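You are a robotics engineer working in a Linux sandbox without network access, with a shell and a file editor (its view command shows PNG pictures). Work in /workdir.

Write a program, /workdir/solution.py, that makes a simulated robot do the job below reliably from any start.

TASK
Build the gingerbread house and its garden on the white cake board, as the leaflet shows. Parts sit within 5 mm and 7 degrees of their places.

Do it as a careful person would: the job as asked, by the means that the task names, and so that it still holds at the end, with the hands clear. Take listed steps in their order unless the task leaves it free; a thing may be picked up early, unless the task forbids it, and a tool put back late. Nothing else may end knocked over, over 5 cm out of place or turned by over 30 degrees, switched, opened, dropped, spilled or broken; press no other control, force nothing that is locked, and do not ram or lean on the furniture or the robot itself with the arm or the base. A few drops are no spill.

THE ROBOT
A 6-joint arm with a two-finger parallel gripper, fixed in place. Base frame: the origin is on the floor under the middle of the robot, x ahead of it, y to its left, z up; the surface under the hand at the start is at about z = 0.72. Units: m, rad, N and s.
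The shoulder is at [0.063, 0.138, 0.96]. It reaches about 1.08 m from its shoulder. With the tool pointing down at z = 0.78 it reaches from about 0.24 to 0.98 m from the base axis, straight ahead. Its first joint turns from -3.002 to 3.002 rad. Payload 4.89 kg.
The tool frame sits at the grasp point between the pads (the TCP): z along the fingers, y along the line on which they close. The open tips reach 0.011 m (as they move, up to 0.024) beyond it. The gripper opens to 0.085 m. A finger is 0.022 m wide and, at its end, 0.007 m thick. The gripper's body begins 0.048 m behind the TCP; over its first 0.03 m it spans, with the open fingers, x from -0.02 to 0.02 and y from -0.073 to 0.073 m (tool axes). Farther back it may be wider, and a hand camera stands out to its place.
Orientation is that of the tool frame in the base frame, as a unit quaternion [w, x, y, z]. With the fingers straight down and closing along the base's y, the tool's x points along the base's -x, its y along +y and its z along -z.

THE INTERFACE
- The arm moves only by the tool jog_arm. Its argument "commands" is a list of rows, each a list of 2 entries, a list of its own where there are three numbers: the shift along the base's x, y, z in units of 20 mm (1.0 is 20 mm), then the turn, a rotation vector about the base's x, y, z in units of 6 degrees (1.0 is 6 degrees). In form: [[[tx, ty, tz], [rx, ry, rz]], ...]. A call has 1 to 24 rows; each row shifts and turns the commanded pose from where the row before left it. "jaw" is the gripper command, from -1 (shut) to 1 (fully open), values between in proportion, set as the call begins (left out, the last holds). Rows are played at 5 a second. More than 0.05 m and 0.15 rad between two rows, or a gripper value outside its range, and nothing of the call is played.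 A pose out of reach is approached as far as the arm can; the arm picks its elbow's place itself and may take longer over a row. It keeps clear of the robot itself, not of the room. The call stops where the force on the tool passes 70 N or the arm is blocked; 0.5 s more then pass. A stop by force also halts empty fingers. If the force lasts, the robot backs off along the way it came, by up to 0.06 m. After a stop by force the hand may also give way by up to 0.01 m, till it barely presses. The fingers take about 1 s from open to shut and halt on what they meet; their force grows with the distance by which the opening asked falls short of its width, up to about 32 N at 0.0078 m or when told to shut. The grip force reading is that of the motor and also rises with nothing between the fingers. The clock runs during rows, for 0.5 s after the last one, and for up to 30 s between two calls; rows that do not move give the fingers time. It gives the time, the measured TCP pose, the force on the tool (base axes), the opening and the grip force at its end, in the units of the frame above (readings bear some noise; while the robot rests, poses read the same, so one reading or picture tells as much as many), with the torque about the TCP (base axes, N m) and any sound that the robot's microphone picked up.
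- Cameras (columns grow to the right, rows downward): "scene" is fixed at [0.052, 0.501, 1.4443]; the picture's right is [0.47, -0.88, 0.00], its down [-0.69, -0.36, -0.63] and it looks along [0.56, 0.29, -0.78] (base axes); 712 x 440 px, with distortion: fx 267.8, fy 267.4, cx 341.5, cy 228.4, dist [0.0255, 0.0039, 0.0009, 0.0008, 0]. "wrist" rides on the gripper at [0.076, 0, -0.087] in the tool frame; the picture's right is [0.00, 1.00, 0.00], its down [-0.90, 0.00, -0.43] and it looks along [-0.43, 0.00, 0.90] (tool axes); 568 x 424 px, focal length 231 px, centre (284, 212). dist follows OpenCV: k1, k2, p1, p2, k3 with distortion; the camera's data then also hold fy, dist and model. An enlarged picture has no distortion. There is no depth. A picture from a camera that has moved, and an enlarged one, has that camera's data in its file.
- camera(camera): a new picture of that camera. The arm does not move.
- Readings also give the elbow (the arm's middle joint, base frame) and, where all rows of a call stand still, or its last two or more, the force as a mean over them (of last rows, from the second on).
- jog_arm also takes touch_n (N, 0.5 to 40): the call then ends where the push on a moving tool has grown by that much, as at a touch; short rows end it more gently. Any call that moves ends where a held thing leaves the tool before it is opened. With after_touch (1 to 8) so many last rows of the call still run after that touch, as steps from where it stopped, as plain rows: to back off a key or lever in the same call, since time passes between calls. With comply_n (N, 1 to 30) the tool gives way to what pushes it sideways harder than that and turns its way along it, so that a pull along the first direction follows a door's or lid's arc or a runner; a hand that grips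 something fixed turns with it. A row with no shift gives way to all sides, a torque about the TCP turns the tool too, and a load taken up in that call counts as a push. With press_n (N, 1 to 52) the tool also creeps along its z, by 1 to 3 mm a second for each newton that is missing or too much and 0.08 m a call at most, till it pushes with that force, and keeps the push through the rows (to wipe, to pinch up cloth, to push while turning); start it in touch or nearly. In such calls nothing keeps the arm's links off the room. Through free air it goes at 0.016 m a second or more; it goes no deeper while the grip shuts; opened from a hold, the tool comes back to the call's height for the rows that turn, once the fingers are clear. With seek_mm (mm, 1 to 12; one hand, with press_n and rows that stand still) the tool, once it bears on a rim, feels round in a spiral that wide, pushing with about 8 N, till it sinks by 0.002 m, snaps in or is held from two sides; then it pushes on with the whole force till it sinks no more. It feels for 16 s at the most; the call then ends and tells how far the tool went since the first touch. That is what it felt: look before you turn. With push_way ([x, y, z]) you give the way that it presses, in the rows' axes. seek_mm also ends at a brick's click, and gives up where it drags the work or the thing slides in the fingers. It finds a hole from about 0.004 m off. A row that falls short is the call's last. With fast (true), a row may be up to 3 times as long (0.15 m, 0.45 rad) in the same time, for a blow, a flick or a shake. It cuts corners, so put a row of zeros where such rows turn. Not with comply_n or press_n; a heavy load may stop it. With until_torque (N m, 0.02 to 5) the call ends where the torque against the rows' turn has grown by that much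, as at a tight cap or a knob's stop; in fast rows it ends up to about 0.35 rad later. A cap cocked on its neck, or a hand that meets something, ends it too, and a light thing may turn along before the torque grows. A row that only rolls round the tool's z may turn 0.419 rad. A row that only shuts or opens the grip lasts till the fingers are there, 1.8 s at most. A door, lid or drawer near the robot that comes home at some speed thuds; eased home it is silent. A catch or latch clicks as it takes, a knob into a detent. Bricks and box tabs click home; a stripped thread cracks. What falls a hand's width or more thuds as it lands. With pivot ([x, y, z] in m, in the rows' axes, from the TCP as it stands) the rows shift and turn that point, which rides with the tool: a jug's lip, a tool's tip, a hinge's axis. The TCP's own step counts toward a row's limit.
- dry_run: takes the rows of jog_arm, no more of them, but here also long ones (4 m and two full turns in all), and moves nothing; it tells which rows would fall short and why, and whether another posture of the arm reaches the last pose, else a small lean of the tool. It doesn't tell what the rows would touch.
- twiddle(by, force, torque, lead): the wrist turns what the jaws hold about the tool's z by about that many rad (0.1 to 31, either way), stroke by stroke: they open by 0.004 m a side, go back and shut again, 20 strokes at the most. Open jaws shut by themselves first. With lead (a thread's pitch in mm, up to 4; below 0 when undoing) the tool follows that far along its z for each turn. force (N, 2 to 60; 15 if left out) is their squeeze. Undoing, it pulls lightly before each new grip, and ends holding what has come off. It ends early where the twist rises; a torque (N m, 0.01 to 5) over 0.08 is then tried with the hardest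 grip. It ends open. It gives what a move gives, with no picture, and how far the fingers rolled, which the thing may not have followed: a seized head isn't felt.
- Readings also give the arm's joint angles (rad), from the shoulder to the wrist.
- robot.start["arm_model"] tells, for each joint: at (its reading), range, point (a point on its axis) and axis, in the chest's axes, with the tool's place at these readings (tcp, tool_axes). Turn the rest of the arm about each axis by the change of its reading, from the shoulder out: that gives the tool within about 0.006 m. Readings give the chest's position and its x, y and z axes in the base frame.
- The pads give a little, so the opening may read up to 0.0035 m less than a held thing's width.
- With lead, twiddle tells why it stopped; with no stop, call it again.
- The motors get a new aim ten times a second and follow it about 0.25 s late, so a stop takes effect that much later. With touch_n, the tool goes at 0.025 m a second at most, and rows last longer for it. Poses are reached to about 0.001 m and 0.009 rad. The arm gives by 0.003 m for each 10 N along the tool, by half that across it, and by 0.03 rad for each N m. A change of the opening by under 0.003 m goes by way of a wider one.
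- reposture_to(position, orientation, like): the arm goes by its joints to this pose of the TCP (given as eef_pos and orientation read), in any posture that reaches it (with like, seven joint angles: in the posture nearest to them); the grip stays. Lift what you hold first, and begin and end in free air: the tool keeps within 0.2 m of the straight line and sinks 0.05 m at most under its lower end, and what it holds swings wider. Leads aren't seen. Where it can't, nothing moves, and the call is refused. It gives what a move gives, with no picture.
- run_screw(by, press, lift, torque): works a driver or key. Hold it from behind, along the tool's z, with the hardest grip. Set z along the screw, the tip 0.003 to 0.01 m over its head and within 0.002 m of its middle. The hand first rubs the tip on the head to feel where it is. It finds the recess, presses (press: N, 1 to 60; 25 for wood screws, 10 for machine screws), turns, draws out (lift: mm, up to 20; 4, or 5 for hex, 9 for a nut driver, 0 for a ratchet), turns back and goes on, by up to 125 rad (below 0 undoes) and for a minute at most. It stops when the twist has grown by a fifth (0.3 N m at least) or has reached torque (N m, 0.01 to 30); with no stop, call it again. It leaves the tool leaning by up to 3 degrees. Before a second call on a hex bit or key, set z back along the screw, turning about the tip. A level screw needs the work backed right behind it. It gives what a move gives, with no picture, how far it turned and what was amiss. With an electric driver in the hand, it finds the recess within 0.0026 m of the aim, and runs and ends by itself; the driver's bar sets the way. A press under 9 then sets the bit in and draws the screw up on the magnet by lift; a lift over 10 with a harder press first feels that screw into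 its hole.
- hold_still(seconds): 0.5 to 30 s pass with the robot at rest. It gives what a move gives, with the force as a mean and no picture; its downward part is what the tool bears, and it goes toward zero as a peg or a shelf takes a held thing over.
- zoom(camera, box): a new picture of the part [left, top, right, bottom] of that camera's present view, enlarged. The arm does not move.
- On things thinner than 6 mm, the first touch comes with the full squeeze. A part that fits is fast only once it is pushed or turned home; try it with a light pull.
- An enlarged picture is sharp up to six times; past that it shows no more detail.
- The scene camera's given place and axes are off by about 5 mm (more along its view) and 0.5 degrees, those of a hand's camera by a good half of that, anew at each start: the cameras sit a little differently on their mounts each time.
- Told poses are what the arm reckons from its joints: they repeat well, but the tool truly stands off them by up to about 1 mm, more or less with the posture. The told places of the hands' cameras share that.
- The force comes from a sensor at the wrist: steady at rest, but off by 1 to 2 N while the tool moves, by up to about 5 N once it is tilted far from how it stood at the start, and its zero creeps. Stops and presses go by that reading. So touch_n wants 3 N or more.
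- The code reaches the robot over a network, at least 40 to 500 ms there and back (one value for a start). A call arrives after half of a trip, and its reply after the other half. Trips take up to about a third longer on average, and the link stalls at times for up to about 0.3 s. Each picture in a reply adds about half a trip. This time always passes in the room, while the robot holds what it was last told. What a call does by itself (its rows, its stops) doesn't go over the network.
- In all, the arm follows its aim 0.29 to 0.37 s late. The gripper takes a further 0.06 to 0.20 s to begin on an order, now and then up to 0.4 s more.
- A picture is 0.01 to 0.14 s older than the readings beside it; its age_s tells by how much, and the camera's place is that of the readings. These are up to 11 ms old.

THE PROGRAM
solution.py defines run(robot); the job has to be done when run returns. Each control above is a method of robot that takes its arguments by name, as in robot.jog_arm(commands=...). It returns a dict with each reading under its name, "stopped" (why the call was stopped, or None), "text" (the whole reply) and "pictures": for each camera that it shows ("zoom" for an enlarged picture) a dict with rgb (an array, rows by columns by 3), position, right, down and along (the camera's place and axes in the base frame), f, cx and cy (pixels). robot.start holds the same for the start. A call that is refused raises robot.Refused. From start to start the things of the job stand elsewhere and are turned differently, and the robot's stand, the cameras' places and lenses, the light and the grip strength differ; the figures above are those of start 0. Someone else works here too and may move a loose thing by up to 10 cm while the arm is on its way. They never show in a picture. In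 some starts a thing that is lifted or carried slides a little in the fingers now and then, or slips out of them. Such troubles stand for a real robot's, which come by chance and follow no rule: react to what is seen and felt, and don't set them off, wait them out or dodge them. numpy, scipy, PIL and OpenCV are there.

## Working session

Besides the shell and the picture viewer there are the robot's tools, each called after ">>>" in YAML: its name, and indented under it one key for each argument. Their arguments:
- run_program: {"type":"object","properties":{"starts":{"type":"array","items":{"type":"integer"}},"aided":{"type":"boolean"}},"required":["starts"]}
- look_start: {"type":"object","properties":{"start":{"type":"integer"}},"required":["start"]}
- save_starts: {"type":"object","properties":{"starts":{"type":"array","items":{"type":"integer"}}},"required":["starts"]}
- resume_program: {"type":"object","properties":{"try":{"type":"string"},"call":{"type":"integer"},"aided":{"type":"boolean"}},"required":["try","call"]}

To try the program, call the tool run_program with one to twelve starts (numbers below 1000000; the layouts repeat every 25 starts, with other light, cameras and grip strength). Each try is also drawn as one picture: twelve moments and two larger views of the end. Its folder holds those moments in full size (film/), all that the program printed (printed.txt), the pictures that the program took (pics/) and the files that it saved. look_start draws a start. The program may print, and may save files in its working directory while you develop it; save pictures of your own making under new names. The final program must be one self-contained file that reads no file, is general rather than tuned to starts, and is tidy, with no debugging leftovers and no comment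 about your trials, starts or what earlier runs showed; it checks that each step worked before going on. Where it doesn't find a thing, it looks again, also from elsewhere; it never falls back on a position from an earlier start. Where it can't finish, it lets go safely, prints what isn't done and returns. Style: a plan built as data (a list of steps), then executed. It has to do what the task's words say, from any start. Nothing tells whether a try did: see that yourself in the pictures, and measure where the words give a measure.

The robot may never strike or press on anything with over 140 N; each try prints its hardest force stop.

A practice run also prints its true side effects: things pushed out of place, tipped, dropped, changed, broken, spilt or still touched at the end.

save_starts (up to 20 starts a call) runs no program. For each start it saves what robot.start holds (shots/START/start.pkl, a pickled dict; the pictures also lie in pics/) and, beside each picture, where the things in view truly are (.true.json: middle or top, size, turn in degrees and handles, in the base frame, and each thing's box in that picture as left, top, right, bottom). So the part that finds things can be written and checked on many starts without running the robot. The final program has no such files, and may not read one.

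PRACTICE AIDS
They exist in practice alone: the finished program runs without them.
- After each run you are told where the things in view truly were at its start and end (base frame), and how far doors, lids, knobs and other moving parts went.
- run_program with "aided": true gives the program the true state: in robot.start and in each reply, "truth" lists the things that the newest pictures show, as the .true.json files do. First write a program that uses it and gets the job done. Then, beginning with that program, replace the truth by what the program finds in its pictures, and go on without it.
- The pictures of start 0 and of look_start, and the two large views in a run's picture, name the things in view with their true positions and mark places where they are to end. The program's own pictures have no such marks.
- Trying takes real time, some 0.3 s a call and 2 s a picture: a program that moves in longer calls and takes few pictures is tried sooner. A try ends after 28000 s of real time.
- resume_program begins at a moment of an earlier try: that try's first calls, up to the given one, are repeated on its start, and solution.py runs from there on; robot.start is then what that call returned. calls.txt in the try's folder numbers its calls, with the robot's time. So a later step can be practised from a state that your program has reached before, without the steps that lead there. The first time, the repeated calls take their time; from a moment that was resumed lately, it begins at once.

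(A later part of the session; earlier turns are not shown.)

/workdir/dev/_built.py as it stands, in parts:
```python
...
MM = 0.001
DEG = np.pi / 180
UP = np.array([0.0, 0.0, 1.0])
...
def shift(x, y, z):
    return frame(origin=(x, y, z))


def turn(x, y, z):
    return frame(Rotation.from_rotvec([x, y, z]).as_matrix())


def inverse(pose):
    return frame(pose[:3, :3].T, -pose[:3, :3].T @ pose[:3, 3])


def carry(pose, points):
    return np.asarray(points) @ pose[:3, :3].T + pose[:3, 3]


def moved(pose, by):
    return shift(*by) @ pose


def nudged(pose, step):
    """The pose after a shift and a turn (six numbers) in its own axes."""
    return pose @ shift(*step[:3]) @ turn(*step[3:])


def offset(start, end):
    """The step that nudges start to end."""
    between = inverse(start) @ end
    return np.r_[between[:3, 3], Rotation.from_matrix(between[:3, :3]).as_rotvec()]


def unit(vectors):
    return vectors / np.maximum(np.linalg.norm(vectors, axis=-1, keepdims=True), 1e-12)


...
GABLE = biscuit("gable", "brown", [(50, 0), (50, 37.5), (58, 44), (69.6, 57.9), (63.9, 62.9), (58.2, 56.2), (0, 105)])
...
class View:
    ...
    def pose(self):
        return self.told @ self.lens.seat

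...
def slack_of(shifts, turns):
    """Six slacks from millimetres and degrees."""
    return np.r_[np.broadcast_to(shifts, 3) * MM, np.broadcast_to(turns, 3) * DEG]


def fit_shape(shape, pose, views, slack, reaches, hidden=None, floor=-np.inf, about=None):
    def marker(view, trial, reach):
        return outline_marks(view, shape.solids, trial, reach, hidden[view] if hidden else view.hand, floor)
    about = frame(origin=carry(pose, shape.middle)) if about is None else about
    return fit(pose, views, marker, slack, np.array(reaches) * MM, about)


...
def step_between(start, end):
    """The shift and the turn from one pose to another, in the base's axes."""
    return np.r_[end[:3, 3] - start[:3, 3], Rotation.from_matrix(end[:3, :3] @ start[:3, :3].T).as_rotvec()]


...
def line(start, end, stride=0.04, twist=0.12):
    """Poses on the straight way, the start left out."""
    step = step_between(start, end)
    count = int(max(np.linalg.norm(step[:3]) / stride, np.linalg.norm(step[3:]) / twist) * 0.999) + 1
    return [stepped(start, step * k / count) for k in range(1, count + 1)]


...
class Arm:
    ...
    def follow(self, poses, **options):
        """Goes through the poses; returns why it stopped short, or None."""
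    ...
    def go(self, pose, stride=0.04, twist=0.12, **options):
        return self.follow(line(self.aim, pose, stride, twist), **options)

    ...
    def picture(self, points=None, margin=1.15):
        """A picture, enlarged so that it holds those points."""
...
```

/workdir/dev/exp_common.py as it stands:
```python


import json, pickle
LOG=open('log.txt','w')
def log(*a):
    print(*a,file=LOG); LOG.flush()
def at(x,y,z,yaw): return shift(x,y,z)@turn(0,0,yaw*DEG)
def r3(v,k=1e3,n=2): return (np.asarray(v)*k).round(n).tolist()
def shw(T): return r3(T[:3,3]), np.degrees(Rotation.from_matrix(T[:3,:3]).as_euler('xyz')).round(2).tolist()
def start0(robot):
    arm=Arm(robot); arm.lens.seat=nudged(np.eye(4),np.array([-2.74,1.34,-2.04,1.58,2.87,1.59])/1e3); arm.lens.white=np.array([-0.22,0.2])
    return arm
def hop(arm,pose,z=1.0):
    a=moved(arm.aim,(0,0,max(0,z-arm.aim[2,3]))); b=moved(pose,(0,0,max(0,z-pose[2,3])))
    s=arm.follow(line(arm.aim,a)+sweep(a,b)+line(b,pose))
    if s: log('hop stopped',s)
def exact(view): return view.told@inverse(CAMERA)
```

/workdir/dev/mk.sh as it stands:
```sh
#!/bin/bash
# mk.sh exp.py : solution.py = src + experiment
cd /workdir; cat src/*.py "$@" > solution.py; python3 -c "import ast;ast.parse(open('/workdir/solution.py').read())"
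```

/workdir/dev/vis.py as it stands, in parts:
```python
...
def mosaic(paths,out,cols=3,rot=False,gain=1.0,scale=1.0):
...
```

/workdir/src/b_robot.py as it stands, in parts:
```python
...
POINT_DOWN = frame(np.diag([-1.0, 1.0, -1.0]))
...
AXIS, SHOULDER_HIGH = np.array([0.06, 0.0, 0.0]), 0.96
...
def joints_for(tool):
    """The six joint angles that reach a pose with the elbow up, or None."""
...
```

```bash
cd /workdir; cat runs/009_start0/log.txt | cut -c1-330; ls runs/009_start0/pics | grep png; python3 - <<'E'
import sys; sys.path.insert(0,'dev')
import vis,glob
z=sorted(glob.glob('runs/009_start0/pics/*zoom.png'))
vis.mosaic(z[3:],'pics/m.png',3,True,gain=1.3,scale=0.7)
E
```

```text
board ([481.2, 476.11, 737.91], [-0.01, 0.07, -42.54]) 0.9988207547169812
gable ([236.03, 709.86, 728.51], [0.61, 0.39, -45.05]) 0.7077363896848138
pre [0.24, -0.18, -0.4, 1.36, -3.03, -2.2] [-0.9  0.1  0.7]
clock: 29.4
eef_pos: [0.2355, 0.7087, 0.8179]
orientation: [0.0, 0.382, 0.924, 0.005]
contact_force: [-0.1, 0.2, 0.5]
mean force: [-0.4, 0.01, 0.54]
torque: [-0.05, -0.02, 0.0]
opening: 0.0032
finger_force: 26.3
joint angles: [1.143, 0.742, 0.0, 1.407, 2.159, 1.571, 1.927]
elbow: [0.1731, 0.2641, 1.273]
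joints allow a turn about the tool's z of: [1.047, -4.887]
chest position: [0.0, 0.0002, 0.96]
chest axes: [[1.0, 0.0, 0.0], [0.0, 1.0, 0.0], [0.0, 0.0, 1.0]]
heard: crash
gripped held [-0.38, -0.14, -0.32, -0.79, 4.45, -3.76] 0.6857142857142857 72 [1.91, 0.25, 1.97, 3.13, 16.9, 4.42]
lifted held [-0.08, -0.05, -0.56, -0.06, 3.45, -5.16] 0.7064220183486238 77 [1.82, 0.24, 1.73, 6.81, 16.82, 7.76]
over held [-0.35, -0.64, -0.36, -7.24, 5.1, -11.71] 0.6476190476190476 68 [1.92, 0.31, 1.99, 3.33, 17.01, 6.56]
descent 0 [-0.47, -0.31, -0.08, -1.21, -0.25, -1.38] [ 0.3 -0.3  0. ]
descent 1 [-0.47, -0.45, 0.32, -1.21, -0.25, -1.38] [-0.3  0.5 -0.2]
descent 2 [-0.23, 0.32, -0.48, -1.21, -0.25, -1.38] [0.  0.  0.4]
descent 3 [0.52, -0.35, 0.52, -1.21, -0.25, -1.38] [0.3 0.1 0.6]
descent 4 [-0.87, 0.67, -1.18, 1.76, 3.05, 6.82] [ 0.  -0.2  0. ]
descent 5 [0.6, -0.73, 0.02, -2.33, -2.86, 0.47] [-0.1  0.4  0.4]
clock: 59.5
eef_pos: [0.4761, 0.4698, 0.8107]
orientation: [0.004, 0.357, 0.934, 0.001]
contact_force: [-0.1, 0.1, 0.4]
torque: [-0.03, -0.02, -0.03]
opening: 0.0032
finger_force: 25.9
joint angles: [0.634, 0.56, 0.0, 1.763, 2.33, 1.578, 1.365]
elbow: [0.238, 0.1391, 1.3201]
joints allow a turn about the tool's z of: [1.571, -4.363]
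chest position: [0.0, 0.0002, 0.96]
chest axes: [[1.0, 0.0, 0.0], [0.0, 1.0, 0.0], [0.0, 0.0, 1.0]]
after [0.78, -0.31, -16.58, -2.33, -2.86, 0.47]
clock: 61.0
eef_pos: [0.4761, 0.4698, 0.8109]
orientation: [0.004, 0.357, 0.934, 0.001]
contact_force: [-0.3, 0.1, 0.5]
mean force: [-0.29, 0.1, 0.36]
torque: [-0.03, -0.05, -0.04]
opening: 0.0032
finger_force: 26.0
joint angles: [0.634, 0.56, 0.0, 1.763, 2.33, 1.578, 1.365]
elbow: [0.238, 0.1391, 1.3201]
joints allow a turn about the tool's z of: [1.571, -4.363]
chest position: [0.0, 0.0002, 0.96]
chest axes: [[1.0, 0.0, 0.0], [0.0, 1.0, 0.0], [0.0, 0.0, 1.0]]
after [0.78, -0.31, -16.38, -2.33, -2.86, 0.47]
end held [-0.28, 0.99, -0.43, 9.59, 5.16, -13.8] 0.7523809523809524 79 [1.97, 0.25, 1.96, 2.92, 17.14, 4.24]
000_scene.png
000_wrist.png
002_zoom.png
005_zoom.png
008_zoom.png
010_zoom.png
017_zoom.png
019_zoom.png
022_zoom.png
038_zoom.png
042_zoom.png
043_zoom.png
048_zoom.png
```

View /workdir/pics/m.png

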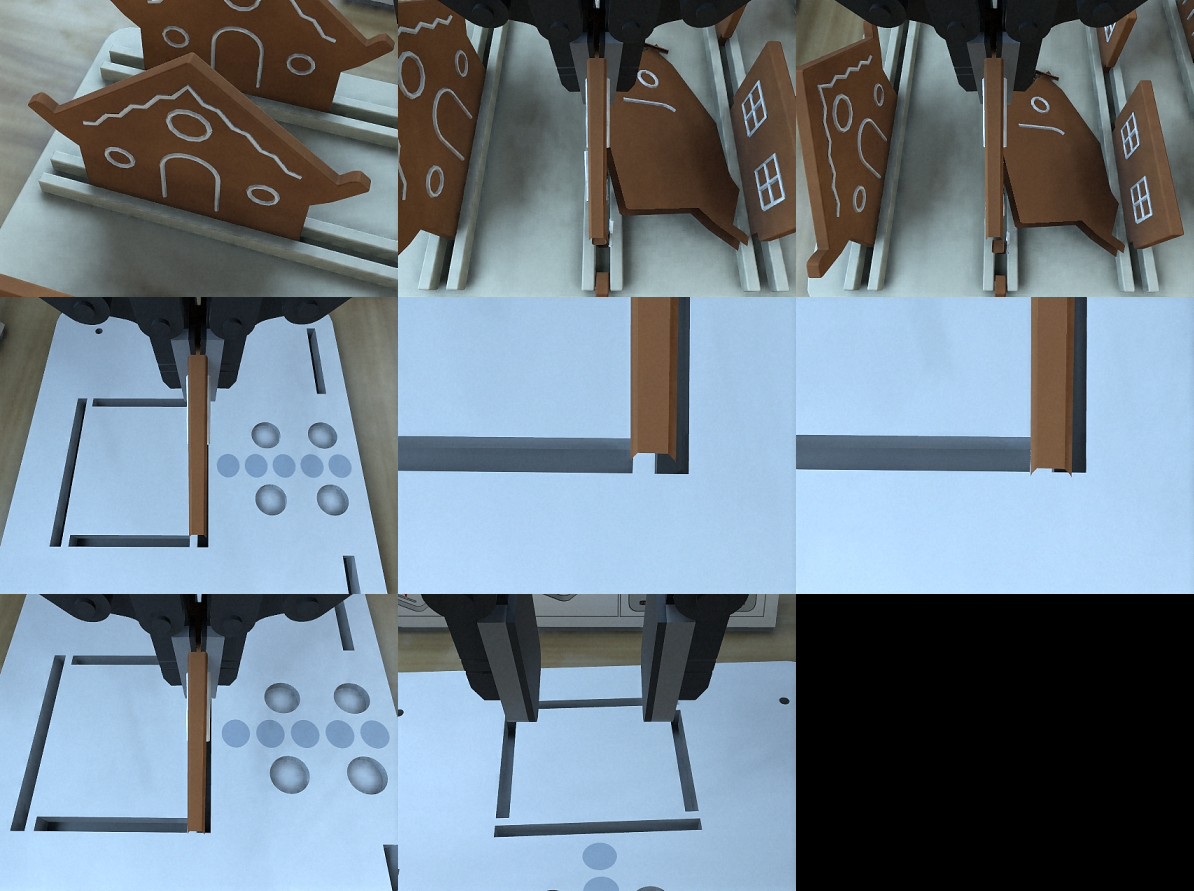

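```bash
cd /workdir; cat > dev/exp2.py <<'E'

def heard(arm):
    return [l for l in arm.reply['text'].split('\n') if 'heard' in l]
def jaw(arm,mm,rows=1):
    arm.follow([arm.aim]*rows,jaw=mm/42.5-1)
    log('   ask',mm,'open',round(arm.opening*1e3,1),'F',arm.reply['finger_force'],arm.force.round(1),heard(arm))
    return heard(arm)
def run(robot):
    arm=start0(robot)
    for mm in (40,20,12,9,6,3,9,5,9,4,9,2,9,1): jaw(arm,mm)
    for name,x,y,top,pre in (('gable',.235,.709,.105,20),('gable',.288,.762,.105,10),('wall',.172,.665,.06,20),('fence',.13,.615,.044,10),('foot',.333,.609,.06,14),('tip',.672,.365,.075,14)):
        G=at(x+.0008,y+.0006,.7285,-45); deep=0.04 if name=='gable' else 0.02
        g=G@shift(0,0,top-deep+0.024)@POINT_DOWN
        hop(arm,moved(g,(0,0,.05)),0.93); log(name); arm.follow([arm.aim],jaw=20/42.5-1); arm.go(g,0.01)
        for mm in (6,5,4,3,2,1,0.3):
            arm.follow([arm.aim],jaw=pre/42.5-1)
            if jaw(arm,mm,3): break
        arm.follow([arm.aim],jaw=20/42.5-1)
    for name,g,w in (('roof',at(.622,.259,.729+.008+.024,-45),17),('chimney',at(.879,.298,.763-.015+.024,-37),22),('gumdrop',at(.959,.139,.724+.024,0),18)):
        g=g@POINT_DOWN
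        if name=='gumdrop': g=g@shift(0,0,0.017)@turn(0,-0.35,0)@shift(0,0,-0.017)
        log(name,joints_for(g)); hop(arm,moved(g,(0,0,.05)),0.88); arm.follow([arm.aim],jaw=35/42.5-1); arm.go(g,0.01)
        for mm in (0,1,2,3,4,5,6,8):
            arm.follow([arm.aim],jaw=(w+8)/42.5-1)
            if jaw(arm,w-mm,3): break
        arm.follow([arm.aim],jaw=35/42.5-1); arm.picture(carry(g,[[-.03,-.03,0.02],[.03,.03,0.02]]))
E
dev/mk.sh dev/exp_common.py dev/exp2.py
```

```text
(no output)
```

>>> run_program:
  starts: [0]

```text
start 0: the program ran to its end; ended at 262 s after 151 calls; force stops 0; side effects: gb gable0 broken; gb wall0 broken; gb roof0 broken; gb trunk0 broken; gb tip0 broken; gb fence0 broken; picture: runs/010_start0/film.png
truly, at the start (base frame, m): slotted cake board middle [0.48, 0.476, 0.729], turned -43.0 degrees; gingerbread gable middle [0.235, 0.709, 0.781], turned -45.0 degrees; gingerbread wall middle [0.172, 0.665, 0.759], turned -45.0 degrees; gingerbread roof middle [0.622, 0.259, 0.738], turned -45.0 degrees; gingerbread fence middle [0.13, 0.615, 0.751], turned -45.0 degrees; tree biscuit foot middle [0.333, 0.609, 0.762], turned -45.0 degrees; tree biscuit tip middle [0.672, 0.365, 0.766], turned -45.0 degrees; pink lollipop middle [0.837, 0.357, 0.727], turned -18.0 degrees; gingerbread gable middle [0.288, 0.762, 0.781], turned -45.0 degrees; gingerbread wall middle [0.257, 0.58, 0.759], turned -45.0 degrees; gingerbread roof middle [0.702, 0.18, 0.738], turned -45.0 degrees; gingerbread fence middle [0.208, 0.537, 0.751], turned -45.0 degrees; tree biscuit foot middle [0.387, 0.662, 0.762], turned -45.0 degrees; tree biscuit tip middle [0.73, 0.307, 0.766], turned -45.0 degrees; pink lollipop middle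 [0.812, 0.093, 0.727], turned -56.0 degrees; gingerbread chimney middle [0.879, 0.298, 0.741], turned 143.0 degrees
truly, at the end (base frame, m): slotted cake board middle [0.48, 0.476, 0.729], turned -43.0 degrees; gingerbread gable middle [-6.717, -5.303, -59.948], turned -45.0 degrees; gingerbread wall middle [-7.425, -4.596, -59.97], turned -45.0 degrees; gingerbread roof middle [0.622, 0.259, 0.738], turned -45.0 degrees; gingerbread fence middle [0.13, 0.616, 0.751], turned -45.0 degrees; tree biscuit foot middle [0.333, 0.609, 0.762], turned -45.0 degrees; tree biscuit tip middle [0.672, 0.365, 0.766], turned -45.0 degrees; pink lollipop middle [0.837, 0.357, 0.727], turned -18.0 degrees; gingerbread gable middle [-11.667, -0.353, -59.948], turned -45.0 degrees; gingerbread wall middle [0.257, 0.58, 0.759], turned -45.0 degrees; gingerbread roof middle [0.702, 0.18, 0.738], turned -45.0 degrees; gingerbread fence middle [0.208, 0.537, 0.751], turned -45.0 degrees; tree biscuit foot middle [0.387, 0.662, 0.763], turned -45.0 degrees; tree biscuit tip middle [0.73, 0.307, 0.766], turned -45.0 degrees; pink lollipop middle [0.812, 0.093, 0.727], turned -56.0 degrees; gingerbread chimney middle [0.879, 0.298, 0.741], turned 143.0 degrees
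```

```bash
cd /workdir; cat runs/010_start0/log.txt | cut -c1-130
```

```text
   ask 40 open 40.6 F 0.1 [-0.4 -0.   0.1] []
   ask 20 open 19.5 F 0.0 [-0.6  0.2  0.1] []
   ask 12 open 11.5 F 0.0 [-0.4  0.1  0.1] []
   ask 9 open 8.3 F 0.1 [-0.4 -0.  -0.1] []
   ask 6 open 5.8 F 0.1 [-0.2 -0.2 -0.3] []
   ask 3 open 2.6 F 0.0 [-0.2 -0.1 -0.3] []
   ask 9 open 9.3 F 0.0 [-0.2 -0.1 -0.3] []
   ask 5 open 4.8 F 0.0 [-0.2 -0.  -0.1] []
   ask 9 open 9.3 F 0.1 [-0.1  0.2  0. ] []
   ask 4 open 4.8 F 0.0 [-0.3  0.2 -0. ] []
   ask 9 open 9.3 F 0.0 [-0.4  0.1 -0.2] []
   ask 2 open 2.9 F 0.1 [-0.3  0.1 -0.1] []
   ask 9 open 9.6 F 0.1 [-0.1  0.2 -0.1] []
   ask 1 open 0.0 F 25.9 [-0.1  0.1 -0.2] []
gable
   ask 6 open 6.1 F 0.4 [-0.2  0.7  0.1] []
   ask 5 open 6.1 F 4.8 [0.1 0.6 0.4] []
   ask 4 open 6.1 F 5.7 [0.  0.5 0.4] []
   ask 3 open 3.2 F 26.6 [0.1 0.3 0.2] ['heard: crash']
gable
   ask 6 open 6.1 F 1.0 [-0.2 -0.4  0.1] []
   ask 5 open 6.1 F 0.7 [-0.2 -0.4  0.3] []
   ask 4 open 6.1 F 6.2 [-0.4 -0.2  0.3] []
   ask 3 open 6.1 F 11.8 [-0.5 -0.1  0.2] []
   ask 2 open 3.2 F 26.3 [-0.6  0.5  0. ] ['heard: crash']
wall
   ask 6 open 6.1 F 0.1 [-0.1  0.2  0.4] []
   ask 5 open 6.1 F 4.9 [-0.1  0.4  0.2] []
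   ask 4 open 6.1 F 6.1 [-0.1  0.4  0.1] []
   ask 3 open 2.6 F 0.0 [-0.1  0.5  0.2] ['heard: crash']
fence
   ask 6 open 6.4 F 0.1 [-0.2  0.2  0.5] []
   ask 5 open 6.1 F 3.4 [-0.1  0.5  0.3] []
   ask 4 open 6.1 F 6.3 [0.  0.2 0.4] []
   ask 3 open 6.1 F 12.1 [0.  0.  0.5] []
   ask 2 open 6.1 F 30.8 [0.  0.1 0.6] ['heard: crash']
foot
   ask 6 open 6.1 F 0.1 [-0.2  0.2  0.4] []
   ask 5 open 6.1 F 5.7 [-0.1  0.2  0.2] []
   ask 4 open 6.1 F 6.7 [-0.4 -0.   0.4] []
   ask 3 open 6.1 F 31.3 [-0.4  0.1  0.3] ['heard: crash']
tip
   ask 6 open 6.1 F 0.6 [-0.2  0.3  0.7] []
   ask 5 open 6.1 F 6.1 [-0.1  0.2  0.6] []
   ask 4 open 6.1 F 6.1 [ 0.  -0.1  0.6] []
   ask 3 open 6.1 F 31.1 [0.1 0.1 0.6] ['heard: crash']
roof [0.21356945 0.63279757 1.8079708  2.44076836 1.57079633 0.99896762]
   ask 17 open 17.6 F 1.1 [0.3 0.4 0.8] []
   ask 16 open 17.6 F 3.9 [0.2 0.2 0.5] []
   ask 15 open 17.6 F 5.4 [0.1 0.3 0.6] []
   ask 14 open 17.6 F 8.7 [0.4 0.3 0.7] []
   ask 13 open 17.6 F 12.2 [0.4 0.3 0.9] []
   ask 12 open 17.6 F 15.7 [0.3 0.4 0.6] []
   ask 11 open 17.6 F 18.5 [0.3 0.4 0.5] ['heard: crash']
chimney [0.1946022  1.14967613 0.7312536  1.88092974 1.57079633 0.84037402]
   ask 22 open 22.7 F 1.2 [-0.2 -0.   0.3] []
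   ask 21 open 22.7 F 5.6 [-0.  -0.1  0.3] []
   ask 20 open 22.7 F 5.8 [-0.2 -0.2  0.1] []
   ask 19 open 22.7 F 12.5 [ 0.3 -0.2 -0.1] []
   ask 18 open 22.7 F 15.6 [ 0.2 -0.2 -0.2] []
   ask 17 open 22.7 F 18.5 [ 0.1 -0.  -0.4] []
   ask 16 open 22.7 F 18.8 [ 0.2 -0.   1.5] []
   ask 14 open 22.7 F 31.5 [-0.4 -0.1  0.2] ['heard: crash']
gumdrop [0.00616843 1.12102807 0.99909813 2.47012007 1.57291146 0.00579447]
   ask 18 open 17.6 F 0.0 [-0.9 -0.4  0.2] []
   ask 17 open 17.3 F 1.7 [-1.  -0.4 -0.2] []
   ask 16 open 17.3 F 2.4 [-0.5 -0.5  0.2] []
   ask 15 open 17.3 F 4.5 [-0.1 -0.5  0.2] []
   ask 14 open 16.6 F 8.2 [-0.1 -0.4 -0.4] []
   ask 13 open 16.6 F 11.5 [-0.2 -0.4 -0.4] []
   ask 12 open 16.3 F 15.0 [-0.6 -0.4 -0.4] []
   ask 10 open 16.3 F 19.9 [-0.6 -0.3 -0.4] []
```

```bash
cd /workdir; cat > dev/exp3.py <<'E'

def run(robot):
    arm=start0(robot)
    g=at(.476,.47,.85,-42.5)@POINT_DOWN
    hop(arm,g,0.9)
    rad=unit(np.r_[g[:2,3]-AXIS[:2],0]); tan=np.cross(UP,rad); F=np.array([rad,tan,UP])
    def rep(tag):
        e=step_between(g,arm.pose); a=step_between(g,arm.aim)
        log(tag,'aim',r3(F@a[:3]),'got',r3(F@e[:3]),'err',r3(F@(e-a)[:3],n=1),'rot aim',r3(a[3:],n=0),'err',r3((e-a)[3:],n=0))
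    for i in range(10):
        t=moved(g,(rad+tan)*i*0.0002); arm.follow([moved(t,(0,0,.012)),t]); rep('A')
    for i in range(8):
        t=moved(g,(rad+tan)*i*0.0002); arm.follow([moved(t,(0,0,.012))]+line(moved(t,(0,0,.012)),t,0.003)); rep('B')
    for i in range(8):
        t=moved(g,(rad+tan)*i*0.0002); arm.follow([moved(t,np.r_[0,0,.008]+tan*.008)@turn(0,0,0.03),t]); rep('C')
    for i in range(8):
        t=moved(g,(rad+tan)*i*0.0003)@turn(0,0,0.002*i); arm.follow([t]); rep('D')
    arm.follow([arm.aim]*10); rep('wait')
    for i in range(6):
        t=moved(g,(rad+tan)*i*0.0003); arm.follow([moved(t,(0,0,.012))]); arm.follow(line(arm.aim,t,0.004),touch_n=4); rep('E')
E
dev/mk.sh dev/exp_common.py dev/exp3.py
```

```text
(no output)
```

>>> run_program:
  starts: [0]

```text
start 0: the program ran to its end; ended at 71 s after 48 calls; force stops 0; side effects: none; picture: runs/011_start0/film.png
truly, at the start (base frame, m): slotted cake board middle [0.48, 0.476, 0.729], turned -43.0 degrees; gingerbread gable middle [0.235, 0.709, 0.781], turned -45.0 degrees; gingerbread wall middle [0.172, 0.665, 0.759], turned -45.0 degrees; gingerbread roof middle [0.622, 0.259, 0.738], turned -45.0 degrees; gingerbread fence middle [0.13, 0.615, 0.751], turned -45.0 degrees; tree biscuit foot middle [0.333, 0.609, 0.762], turned -45.0 degrees; tree biscuit tip middle [0.672, 0.365, 0.766], turned -45.0 degrees; pink lollipop middle [0.837, 0.357, 0.727], turned -18.0 degrees; gingerbread gable middle [0.288, 0.762, 0.781], turned -45.0 degrees; gingerbread wall middle [0.257, 0.58, 0.759], turned -45.0 degrees; gingerbread roof middle [0.702, 0.18, 0.738], turned -45.0 degrees; gingerbread fence middle [0.208, 0.537, 0.751], turned -45.0 degrees; tree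 biscuit foot middle [0.387, 0.662, 0.762], turned -45.0 degrees; tree biscuit tip middle [0.73, 0.307, 0.766], turned -45.0 degrees; pink lollipop middle [0.812, 0.093, 0.727], turned -56.0 degrees; gingerbread chimney middle [0.879, 0.298, 0.741], turned 143.0 degrees
truly, at the end (base frame, m): slotted cake board middle [0.48, 0.476, 0.729], turned -43.0 degrees; gingerbread gable middle [0.235, 0.709, 0.781], turned -45.0 degrees; gingerbread wall middle [0.172, 0.665, 0.759], turned -45.0 degrees; gingerbread roof middle [0.622, 0.259, 0.738], turned -45.0 degrees; gingerbread fence middle [0.13, 0.615, 0.751], turned -45.0 degrees; tree biscuit foot middle [0.333, 0.609, 0.762], turned -45.0 degrees; tree biscuit tip middle [0.672, 0.365, 0.766], turned -45.0 degrees; gingerbread gable middle [0.288, 0.762, 0.781], turned -45.0 degrees; gingerbread wall middle [0.257, 0.58, 0.759], turned -45.0 degrees; gingerbread roof middle [0.702, 0.18, 0.738], turned -45.0 degrees; gingerbread fence middle [0.208, 0.537, 0.751], turned -45.0 degrees; tree biscuit foot middle [0.387, 0.662, 0.762], turned -45.0 degrees; pink lollipop middle [0.812, 0.093, 0.727], turned -56.0 degrees; gingerbread chimney middle [0.879, 0.298, 0.741], turned 143.0 degrees; yellow gumdrop middle [0.736, 0.051, 0.73], turned -40.0 degrees; purple gumdrop middle [0.771, 0.002, 0.73], turned 3.0 degrees
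```

```bash
cd /workdir; cat runs/011_start0/log.txt | tr -d ',' | cut -c1-130
```

```text
A aim [0.0 0.0 0.0] got [-0.23 -0.34 -0.2] err [-0.2 -0.3 -0.2] rot aim [0.0 0.0 0.0] err [-2.0 1.0 5.0]
A aim [0.2 0.2 0.0] got [0.18 0.7 0.3] err [-0.0 0.5 0.3] rot aim [0.0 0.0 0.0] err [-2.0 1.0 5.0]
A aim [0.4 0.4 0.0] got [0.33 0.69 0.1] err [-0.1 0.3 0.1] rot aim [0.0 0.0 0.0] err [-2.0 1.0 5.0]
A aim [0.6 0.6 0.0] got [0.47 0.68 -0.2] err [-0.1 0.1 -0.2] rot aim [0.0 0.0 0.0] err [-2.0 1.0 5.0]
A aim [0.8 0.8 0.0] got [0.74 0.52 -0.2] err [-0.1 -0.3 -0.2] rot aim [0.0 0.0 0.0] err [-2.0 1.0 5.0]
A aim [1.0 1.0 0.0] got [0.82 0.73 0.2] err [-0.2 -0.3 0.2] rot aim [0.0 0.0 0.0] err [-2.0 1.0 5.0]
A aim [1.2 1.2 0.0] got [1.51 1.47 0.2] err [0.3 0.3 0.2] rot aim [0.0 0.0 0.0] err [-2.0 1.0 5.0]
A aim [1.4 1.4 0.0] got [1.57 1.39 -0.2] err [0.2 -0.0 -0.2] rot aim [0.0 0.0 0.0] err [-2.0 1.0 5.0]
A aim [1.6 1.6 0.0] got [1.65 1.46 0.3] err [0.0 -0.1 0.3] rot aim [0.0 0.0 0.0] err [-2.0 1.0 5.0]
A aim [1.8 1.8 0.0] got [1.65 1.46 0.6] err [-0.2 -0.3 0.6] rot aim [0.0 0.0 0.0] err [-2.0 1.0 5.0]
B aim [0.0 0.0 0.0] got [-0.14 0.01 -0.3] err [-0.1 0.0 -0.3] rot aim [0.0 0.0 0.0] err [-2.0 1.0 5.0]
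B aim [0.2 0.2 0.0] got [0.07 0.07 0.0] err [-0.1 -0.1 0.0] rot aim [0.0 0.0 0.0] err [-2.0 1.0 5.0]
B aim [0.4 0.4 0.0] got [0.75 0.66 0.3] err [0.3 0.3 0.3] rot aim [0.0 0.0 0.0] err [-2.0 1.0 5.0]
B aim [0.6 0.6 0.0] got [0.82 0.73 0.4] err [0.2 0.1 0.4] rot aim [0.0 0.0 0.0] err [-2.0 1.0 5.0]
B aim [0.8 0.8 0.0] got [0.9 0.8 0.5] err [0.1 -0.0 0.5] rot aim [0.0 0.0 0.0] err [-2.0 1.0 5.0]
B aim [1.0 1.0 0.0] got [1.04 0.79 0.4] err [0.0 -0.2 0.4] rot aim [0.0 0.0 0.0] err [-2.0 1.0 5.0]
B aim [1.2 1.2 0.0] got [1.37 1.48 0.0] err [0.2 0.3 0.0] rot aim [0.0 0.0 0.0] err [-2.0 1.0 5.0]
B aim [1.4 1.4 0.0] got [1.51 1.47 0.1] err [0.1 0.1 0.1] rot aim [0.0 0.0 0.0] err [-2.0 1.0 5.0]
C aim [0.0 0.0 0.0] got [0.42 -0.03 -0.2] err [0.4 -0.0 -0.2] rot aim [0.0 0.0 0.0] err [0.0 0.0 1.0]
C aim [0.2 0.2 0.0] got [1.01 0.36 0.2] err [0.8 0.2 0.2] rot aim [0.0 0.0 0.0] err [-2.0 1.0 1.0]
C aim [0.4 0.4 0.0] got [0.72 0.24 0.1] err [0.3 -0.2 0.1] rot aim [0.0 0.0 0.0] err [-1.0 -2.0 -1.0]
C aim [0.6 0.6 0.0] got [1.26 0.84 0.0] err [0.7 0.2 0.0] rot aim [0.0 0.0 0.0] err [-1.0 -2.0 3.0]
C aim [0.8 0.8 0.0] got [1.47 0.9 -0.2] err [0.7 0.1 -0.2] rot aim [0.0 0.0 0.0] err [-1.0 -2.0 3.0]
C aim [1.0 1.0 0.0] got [1.34 1.05 0.0] err [0.3 0.1 0.0] rot aim [0.0 0.0 0.0] err [-1.0 -2.0 1.0]
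C aim [1.2 1.2 0.0] got [1.71 1.24 -0.2] err [0.5 0.0 -0.2] rot aim [0.0 0.0 0.0] err [1.0 -3.0 -1.0]
C aim [1.4 1.4 0.0] got [1.96 1.86 0.7] err [0.6 0.5 0.7] rot aim [0.0 0.0 0.0] err [1.0 -3.0 1.0]
D aim [0.0 0.0 0.0] got [0.43 0.12 -0.1] err [0.4 0.1 -0.1] rot aim [0.0 0.0 0.0] err [1.0 -3.0 1.0]
D aim [0.3 0.3 0.0] got [0.37 0.19 -0.2] err [0.1 -0.1 -0.2] rot aim [0.0 0.0 -2.0] err [1.0 -3.0 3.0]
D aim [0.6 0.6 0.0] got [1.46 0.76 -0.2] err [0.9 0.2 -0.2] rot aim [0.0 0.0 -4.0] err [-1.0 -2.0 5.0]
D aim [0.9 0.9 0.0] got [1.46 0.76 -0.1] err [0.6 -0.1 -0.1] rot aim [0.0 0.0 -6.0] err [1.0 -3.0 7.0]
D aim [1.2 1.2 0.0] got [1.46 0.76 -0.2] err [0.3 -0.4 -0.2] rot aim [0.0 0.0 -8.0] err [1.0 -3.0 -0.0]
D aim [1.5 1.5 0.0] got [1.94 1.58 -0.3] err [0.4 0.1 -0.3] rot aim [0.0 0.0 -10.0] err [1.0 -3.0 2.0]
D aim [1.8 1.8 0.0] got [1.94 1.58 -0.4] err [0.1 -0.2 -0.4] rot aim [0.0 0.0 -12.0] err [1.0 -3.0 4.0]
D aim [2.1 2.1 0.0] got [1.94 1.58 -0.4] err [-0.2 -0.5 -0.4] rot aim [0.0 0.0 -14.0] err [1.0 -3.0 6.0]
wait aim [2.1 2.1 0.0] got [1.94 1.58 -0.3] err [-0.2 -0.5 -0.3] rot aim [0.0 0.0 -14.0] err [1.0 -3.0 6.0]
E aim [0.0 0.0 0.0] got [0.28 -0.02 -0.2] err [0.3 -0.0 -0.2] rot aim [0.0 0.0 0.0] err [1.0 -3.0 1.0]
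E aim [0.3 0.3 0.0] got [0.35 -0.09 0.0] err [0.0 -0.4 0.0] rot aim [0.0 0.0 0.0] err [1.0 -3.0 1.0]
E aim [0.6 0.6 0.0] got [1.31 -0.58 0.4] err [0.7 -1.2 0.4] rot aim [0.0 0.0 0.0] err [1.0 -3.0 1.0]
E aim [0.9 0.9 0.0] got [1.6 0.75 0.3] err [0.7 -0.1 0.3] rot aim [0.0 0.0 0.0] err [1.0 -3.0 1.0]
E aim [1.2 1.2 0.0] got [1.39 0.69 0.3] err [0.2 -0.5 0.3] rot aim [0.0 0.0 0.0] err [1.0 -3.0 1.0]
E aim [1.5 1.5 0.0] got [1.61 0.89 0.3] err [0.1 -0.6 0.3] rot aim [0.0 0.0 0.0] err [1.0 -3.0 1.0]
```

```bash
cd /workdir; cat >> dev/exp_common.py <<'E'
def heard(arm):
    return [l for l in arm.reply['text'].split('\n') if 'heard' in l]
def jaw(arm,mm,rows=1):
    arm.follow([arm.aim]*rows,jaw=mm/42.5-1)
    log('   ask',mm,'open',round(arm.opening*1e3,1),'F',arm.reply['finger_force'],arm.force.round(1),heard(arm))
    return heard(arm)
B0=shift(.4812,.47611,.73791)@turn(0,0,-42.54*DEG)
E
cat > dev/exp4.py <<'E'

def run(robot):
    arm=start0(robot); B=B0
    G=shift(.23603,.70986,.7285)@turn(0,0,-45.05*DEG)
    grasp=shift(0,0,0.105-0.04+0.024)@POINT_DOWN
    hop(arm,moved(G@grasp,(0,0,.05)),0.93); jaw(arm,12); arm.go(G@grasp,0.01); jaw(arm,4,2)
    H0=inverse(arm.pose)@G; log('H0',r3(offset(inverse(grasp),H0)))
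    def held(H,tag):
        v=arm.picture(carry(arm.pose@H,[[-.072,0,.058],[-.03,0.01,.08],[0,-0.01,.1]])); T=exact(v)
        f=fit_shape(GABLE,T@H,[v],slack_of(2,1),(2,1,.4),about=T); log(tag,'held',r3(offset(inverse(grasp),inverse(T)@f.pose)),round(f.share,2),f.count,r3(f.doubt,n=1))
        return inverse(T)@f.pose
    held(H0,'gripped')
    slot=B@shift(0,-.008,0)
    H=inverse(grasp); e=offset(H,H0); H=nudged(H,[e[0],0,e[2],0,e[4],0])
    hop(arm,moved(slot,(0,0,.02))@inverse(H),0.93); held(H,'over'); arm.follow([arm.aim]*3); f0=arm.force
    def probe(tag,path,corner=np.eye(4)):
        poses=[slot@p@inverse(H) for p in path]
        way=line(arm.aim,poses[0],0.02)
        for a,b in zip(poses,poses[1:]): way+=line(a,b,0.002,0.03)
        arm.follow(way+[way[-1]]*3)
        log(tag,r3(offset(slot@corner,arm.pose@H@corner),n=1),'F',r3(slot[:3,:3].T@(arm.force-f0),1,1),'T',r3(slot[:3,:3].T@arm.reply['torque'],1,2),arm.stopped,heard(arm))
    def up(): arm.go(moved(arm.aim,(0,0,.008)))
    for y in (0,.4,-.4,.8,-.8,0):
        probe('flat y=%.1f'%y,[shift(0,y*MM,.004),shift(0,y*MM,-.0015)]); up()
    held(H,'after flat')
    c=shift(-.05,0,0)
    def tilt(x,y,z,lean,pitch): return c@shift(x*MM,y*MM,z*MM)@turn(lean*DEG,0,0)@turn(0,-pitch*DEG,0)@inverse(c)
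    for y in (0,.4,-.4,.8,-.8,1.2,-1.2):
        probe('corner y=%.1f'%y,[tilt(3,y,4,0,5),tilt(3,y,-1.8,0,5)],c); up()
    held(H,'after corner')
    for y in (1.5,-1.5):
        probe('slide from %.1f'%y,[tilt(3,y,4,0,5),tilt(3,y,-1.5,0,5)],c)
        probe('   slid',[tilt(3,y,-1.5,0,5)]+[tilt(3,y*k,-1.5,0,5) for k in np.linspace(0.7,-1,7)],c); up()
    held(H,'after slide')
    probe('seek',[tilt(3,1.3,4,0,5),tilt(3,1.3,-.5,0,5)],c)
    arm.follow([arm.aim]*3,press_n=4,seek_mm=2); log(arm.reply['text']); log('after',r3(offset(slot@c,arm.pose@H@c)))
    held(H,'after seek')
    hop(arm,arm.aim,0.9)
E
dev/mk.sh dev/exp_common.py dev/exp4.py
```

```text
(no output)
```

>>> run_program:
  starts: [0]

```text
start 0: the program ran to its end; ended at 93 s after 47 calls; force stops 0; side effects: gb gable0 is still touched; picture: runs/012_start0/film.png
truly, at the start (base frame, m): slotted cake board middle [0.48, 0.476, 0.729], turned -43.0 degrees; gingerbread gable middle [0.235, 0.709, 0.781], turned -45.0 degrees; gingerbread wall middle [0.172, 0.665, 0.759], turned -45.0 degrees; gingerbread roof middle [0.622, 0.259, 0.738], turned -45.0 degrees; gingerbread fence middle [0.13, 0.615, 0.751], turned -45.0 degrees; tree biscuit foot middle [0.333, 0.609, 0.762], turned -45.0 degrees; tree biscuit tip middle [0.672, 0.365, 0.766], turned -45.0 degrees; pink lollipop middle [0.837, 0.357, 0.727], turned -18.0 degrees; gingerbread gable middle [0.288, 0.762, 0.781], turned -45.0 degrees; gingerbread wall middle [0.257, 0.58, 0.759], turned -45.0 degrees; gingerbread roof middle [0.702, 0.18, 0.738], turned -45.0 degrees; gingerbread fence middle [0.208, 0.537, 0.751], turned -45.0 degrees; tree biscuit foot middle [0.387, 0.662, 0.762], turned -45.0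 degrees; tree biscuit tip middle [0.73, 0.307, 0.766], turned -45.0 degrees; pink lollipop middle [0.812, 0.093, 0.727], turned -56.0 degrees; gingerbread chimney middle [0.879, 0.298, 0.741], turned 143.0 degrees
truly, at the end (base frame, m): slotted cake board middle [0.48, 0.476, 0.729], turned -43.0 degrees; gingerbread gable middle [0.475, 0.471, 0.778], turned -42.0 degrees; gingerbread wall middle [0.172, 0.665, 0.759], turned -45.0 degrees; gingerbread roof middle [0.622, 0.259, 0.738], turned -45.0 degrees; gingerbread fence middle [0.13, 0.615, 0.751], turned -45.0 degrees; tree biscuit foot middle [0.334, 0.609, 0.762], turned -45.0 degrees; pink lollipop middle [0.837, 0.357, 0.727], turned -18.0 degrees; gingerbread gable middle [0.288, 0.762, 0.781], turned -45.0 degrees; gingerbread wall middle [0.257, 0.58, 0.759], turned -45.0 degrees; gingerbread roof middle [0.702, 0.18, 0.738], turned -45.0 degrees; gingerbread fence middle [0.208, 0.537, 0.751], turned -45.0 degrees; tree biscuit foot middle [0.387, 0.662, 0.763], turned -45.0 degrees; gingerbread chimney middle [0.879, 0.298, 0.741], turned 143.0 degrees; red gumdrop middle [0.959, 0.139, 0.73], turned -47.0 degrees; orange gumdrop middle [0.869, 0.246, 0.729], turned 83.0 degrees; leaflet middle [0.605, 0.723, 0.853], turned -45.0 degrees
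```

```bash
cd /workdir; cat runs/012_start0/log.txt | tr -d ',' | grep -v "^chest\|^elbow\|^joint" | cut -c1-250
```

```text
   ask 12 open 11.5 F 0.0 [ 0.2 -0.3 -0.1] []
   ask 4 open 6.1 F 9.0 [-0.7 -0.4  0.5] []
H0 [0.76 0.73 0.71 5.99 -4.01 -0.38]
gripped held [1.49 -0.9 0.68 -10.86 -4.82 -3.29] 0.92 94 [0.5 0.2 1.8 3.2 14.0 4.3]
over held [1.33 -0.36 0.79 -4.08 -4.65 -0.8] 1.0 102 [0.4 0.2 1.8 3.1 13.1 3.5]
flat y=0.0 [0.3 -0.3 -1.6 -0.7 -2.1 1.5] F [0.3 -0.1 0.5] T [-0.04 0.03 -0.01] None []
flat y=0.4 [0.0 -0.3 -1.2 -0.7 -2.1 1.5] F [0.7 0.1 0.9] T [0.02 0.08 -0.02] None []
flat y=-0.4 [0.2 -0.5 -1.0 -0.7 -2.1 1.5] F [-0.2 -0.1 0.7] T [0.03 -0.04 0.0] None []
flat y=0.8 [0.3 0.6 -0.2 -0.7 -2.1 1.5] F [0.5 0.1 2.4] T [-0.04 0.03 -0.03] None []
flat y=-0.8 [-0.3 -1.3 -0.9 -0.7 -2.1 1.5] F [0.4 0.4 0.5] T [0.04 0.05 -0.02] None []
flat y=0.0 [-0.0 -0.5 -0.7 -0.7 -2.1 1.5] F [0.2 0.6 0.7] T [-0.07 -0.04 0.0] None []
after flat held [1.31 -0.42 0.83 -4.17 -4.45 -1.94] 0.99 101 [0.5 0.2 1.9 3.1 16.5 3.4]
corner y=0.0 [2.9 -0.3 -0.8 1.5 -85.0 3.4] F [0.3 -0.2 0.2] T [0.06 0.02 0.0] None []
corner y=0.4 [3.0 0.2 -0.8 1.5 -85.0 3.4] F [0.3 0.0 0.6] T [-0.02 0.04 0.03] None []
corner y=-0.4 [2.8 -0.9 -0.7 1.5 -85.0 3.4] F [-0.0 -0.2 0.5] T [0.03 0.01 0.0] None []
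corner y=0.8 [2.2 0.2 -0.9 1.5 -85.0 3.4] F [0.5 -0.3 0.4] T [0.05 0.11 -0.01] None []
corner y=-0.8 [2.9 -1.4 -0.4 1.5 -85.0 3.4] F [0.2 -0.2 0.5] T [0.06 0.02 0.0] None []
corner y=1.2 [2.8 0.7 -0.2 1.5 -85.0 3.4] F [0.0 -0.0 0.5] T [-0.0 -0.06 -0.01] None []
corner y=-1.2 [2.8 -1.9 -0.2 1.5 -85.0 3.4] F [0.1 -0.4 0.4] T [0.12 0.02 0.01] None []
after corner held [1.26 -0.26 1.16 -1.57 -4.15 -1.6] 1.0 106 [0.5 0.2 1.5 6.5 16.2 5.8]
slide from 1.5 [2.8 1.3 0.1 1.5 -85.0 3.4] F [-0.0 0.0 0.5] T [-0.02 -0.05 0.01] None []
   slid [2.8 -1.9 -0.3 1.5 -85.0 3.4] F [-0.5 0.0 0.5] T [-0.03 -0.1 -0.03] None []
slide from -1.5 [2.8 -2.1 -0.2 1.5 -85.0 3.4] F [0.1 0.0 0.4] T [0.0 0.03 0.0] None []
   slid [2.7 0.8 0.3 1.5 -85.0 3.4] F [-0.0 0.1 0.3] T [-0.04 -0.01 -0.01] None []
after slide held [1.22 -0.31 1.27 -2.06 -3.59 -1.71] 1.0 106 [0.5 0.2 1.5 6.4 16.2 5.8]
seek [2.9 0.5 1.3 1.5 -85.0 3.4] F [-0.2 0.2 0.2] T [0.05 -0.04 -0.04] None []
clock: 89.6
eef_pos: [0.473 0.473 0.8122]
orientation: [0.036 0.362 0.931 -0.019]
contact_force: [0.2 0.0 0.8]
mean force: [0.53 -0.92 2.55]
torque: [-0.03 -0.01 0.0]
opening: 0.0061
finger_force: 8.2
the tool went since the first touch: [0.0004 -0.0013 -0.0173]
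stopped in row 3: it sank and bears again or is held from two sides; the commanded pose is now the measured one
after [4.13 -0.71 -17.89 -9.3 -84.93 0.8]
after seek held [1.81 -0.36 1.22 -4.51 -4.03 -3.95] 1.0 101 [0.5 0.3 1.9 3.4 16.3 4.2]
```

```bash
cd /workdir; cat > dev/exp5.py <<'E'

def run(robot):
    arm=start0(robot); B=B0
    G=shift(.23603,.70986,.7285)@turn(0,0,-45.05*DEG)
    grasp=shift(0,0,0.105-0.04+0.024)@POINT_DOWN
    hop(arm,moved(G@grasp,(0,0,.05)),0.93); jaw(arm,12); arm.go(G@grasp,0.01); jaw(arm,4,2)
    H0=inverse(arm.pose)@G
    def held(H,tag):
        v=arm.picture(carry(arm.pose@H,[[-.072,0,.058],[-.03,0.01,.08],[0,-0.01,.1]])); T=exact(v)
        f=fit_shape(GABLE,T@H,[v],slack_of(2,1),(2,1,.4),about=T); log(tag,'held',r3(offset(inverse(grasp),inverse(T)@f.pose)),round(f.share,2))
        return inverse(T)@f.pose
    slot=B@shift(0,-.008,0); flat=B@shift(0,.02,0)@turn(0,0,0.3)
    H=nudged(inverse(grasp),[.0013,-.0004,.0008,-.004,-.0046,-.001])
    hop(arm,moved(flat,(0,0,.004))@inverse(H),0.93); arm.follow([arm.aim]*3); f0=arm.force
    def rep(tag,ref):
        log(tag,'aim',r3(offset(ref,arm.aim@H)[:3],n=1),'got',r3(offset(ref,arm.pose@H),n=1),'F',r3(ref[:3,:3].T@(arm.force-f0),1,1),'now',r3(arm.reply['contact_force'][2]-f0[2],1,1),arm.stopped or '',heard(arm) or '')
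    def to(ref,x,y,z,tag='',stride=0.004,**kw):
        p=ref@shift(x*MM,y*MM,z*MM)@inverse(H); arm.follow(line(arm.aim,p,stride)+[p]*(0 if kw else 3),**kw); rep(tag,ref)
    for z in (4,1,0,-1,-2,-3,-3,8,4,-3,8,4): to(flat,0,0,z)
    held(H,'pressed')
    to(flat,0,0,-5,'touch',0.001,touch_n=3); arm.follow([arm.aim]*3); rep('rest',flat)
    to(flat,0,0,8); to(flat,0,0,4)
    held(H,'touched')
    hop(arm,moved(slot,(0,0,.005))@inverse(H),0.84); rep('over',slot)
    for x,y in ((0,0),(0,.6),(0,-.6),(.7,0),(-.7,0),(0,1.2),(0,-1.2)):
        arm.follow([slot@shift(x*MM,y*MM,.008)@inverse(H)])
        to(slot,x,y,-2.5,'slot')
    to(slot,0,1.2,8); to(slot,0,1.2,0)
    arm.follow([arm.aim]*3,press_n=4,seek_mm=3); rep('seek',slot); log(arm.reply['text'].split('\n')[-2:],arm.reply['clock'])
    held(H,'sought')
    jaw(arm,14); arm.go(moved(arm.aim,(0,0,.05)))
E
dev/mk.sh dev/exp_common.py dev/exp5.py
```

```text
(no output)
```

>>> run_program:
  starts: [0]

```text
start 0: the program ran to its end; ended at 86 s after 45 calls; force stops 0; side effects: none; picture: runs/013_start0/film.png
truly, at the start (base frame, m): slotted cake board middle [0.48, 0.476, 0.729], turned -43.0 degrees; gingerbread gable middle [0.235, 0.709, 0.781], turned -45.0 degrees; gingerbread wall middle [0.172, 0.665, 0.759], turned -45.0 degrees; gingerbread roof middle [0.622, 0.259, 0.738], turned -45.0 degrees; gingerbread fence middle [0.13, 0.615, 0.751], turned -45.0 degrees; tree biscuit foot middle [0.333, 0.609, 0.762], turned -45.0 degrees; tree biscuit tip middle [0.672, 0.365, 0.766], turned -45.0 degrees; pink lollipop middle [0.837, 0.357, 0.727], turned -18.0 degrees; gingerbread gable middle [0.288, 0.762, 0.781], turned -45.0 degrees; gingerbread wall middle [0.257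, 0.58, 0.759], turned -45.0 degrees; gingerbread roof middle [0.702, 0.18, 0.738], turned -45.0 degrees; gingerbread fence middle [0.208, 0.537, 0.751], turned -45.0 degrees; tree biscuit foot middle [0.387, 0.662, 0.762], turned -45.0 degrees; tree biscuit tip middle [0.73, 0.307, 0.766], turned -45.0 degrees; pink lollipop middle [0.812, 0.093, 0.727], turned -56.0 degrees; gingerbread chimney middle [0.879, 0.298, 0.741], turned 143.0 degrees
truly, at the end (base frame, m): slotted cake board middle [0.48, 0.476, 0.729], turned -43.0 degrees; gingerbread gable middle [0.475, 0.47, 0.777], turned -42.0 degrees; gingerbread wall middle [0.172, 0.665, 0.759], turned -45.0 degrees; gingerbread roof middle [0.622, 0.259, 0.738], turned -45.0 degrees; gingerbread fence middle [0.13, 0.615, 0.751], turned -45.0 degrees; tree biscuit foot middle [0.334, 0.609, 0.762], turned -45.0 degrees; tree biscuit tip middle [0.672, 0.365, 0.766], turned -45.0 degrees; pink lollipop middle [0.837, 0.357, 0.727], turned -18.0 degrees; gingerbread gable middle [0.288, 0.762, 0.781], turned -45.0 degrees; gingerbread wall middle [0.257, 0.58, 0.759], turned -45.0 degrees; gingerbread roof middle [0.702, 0.18, 0.738], turned -45.0 degrees; gingerbread fence middle [0.208, 0.537, 0.751], turned -45.0 degrees; tree biscuit foot middle [0.387, 0.662, 0.763], turned -45.0 degrees; pink lollipop middle [0.812, 0.093, 0.727], turned -56.0 degrees; yellow gumdrop middle [0.736, 0.051, 0.73], turned -40.0 degrees; purple gumdrop middle [0.771, 0.002, 0.73], turned 3.0 degrees
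```

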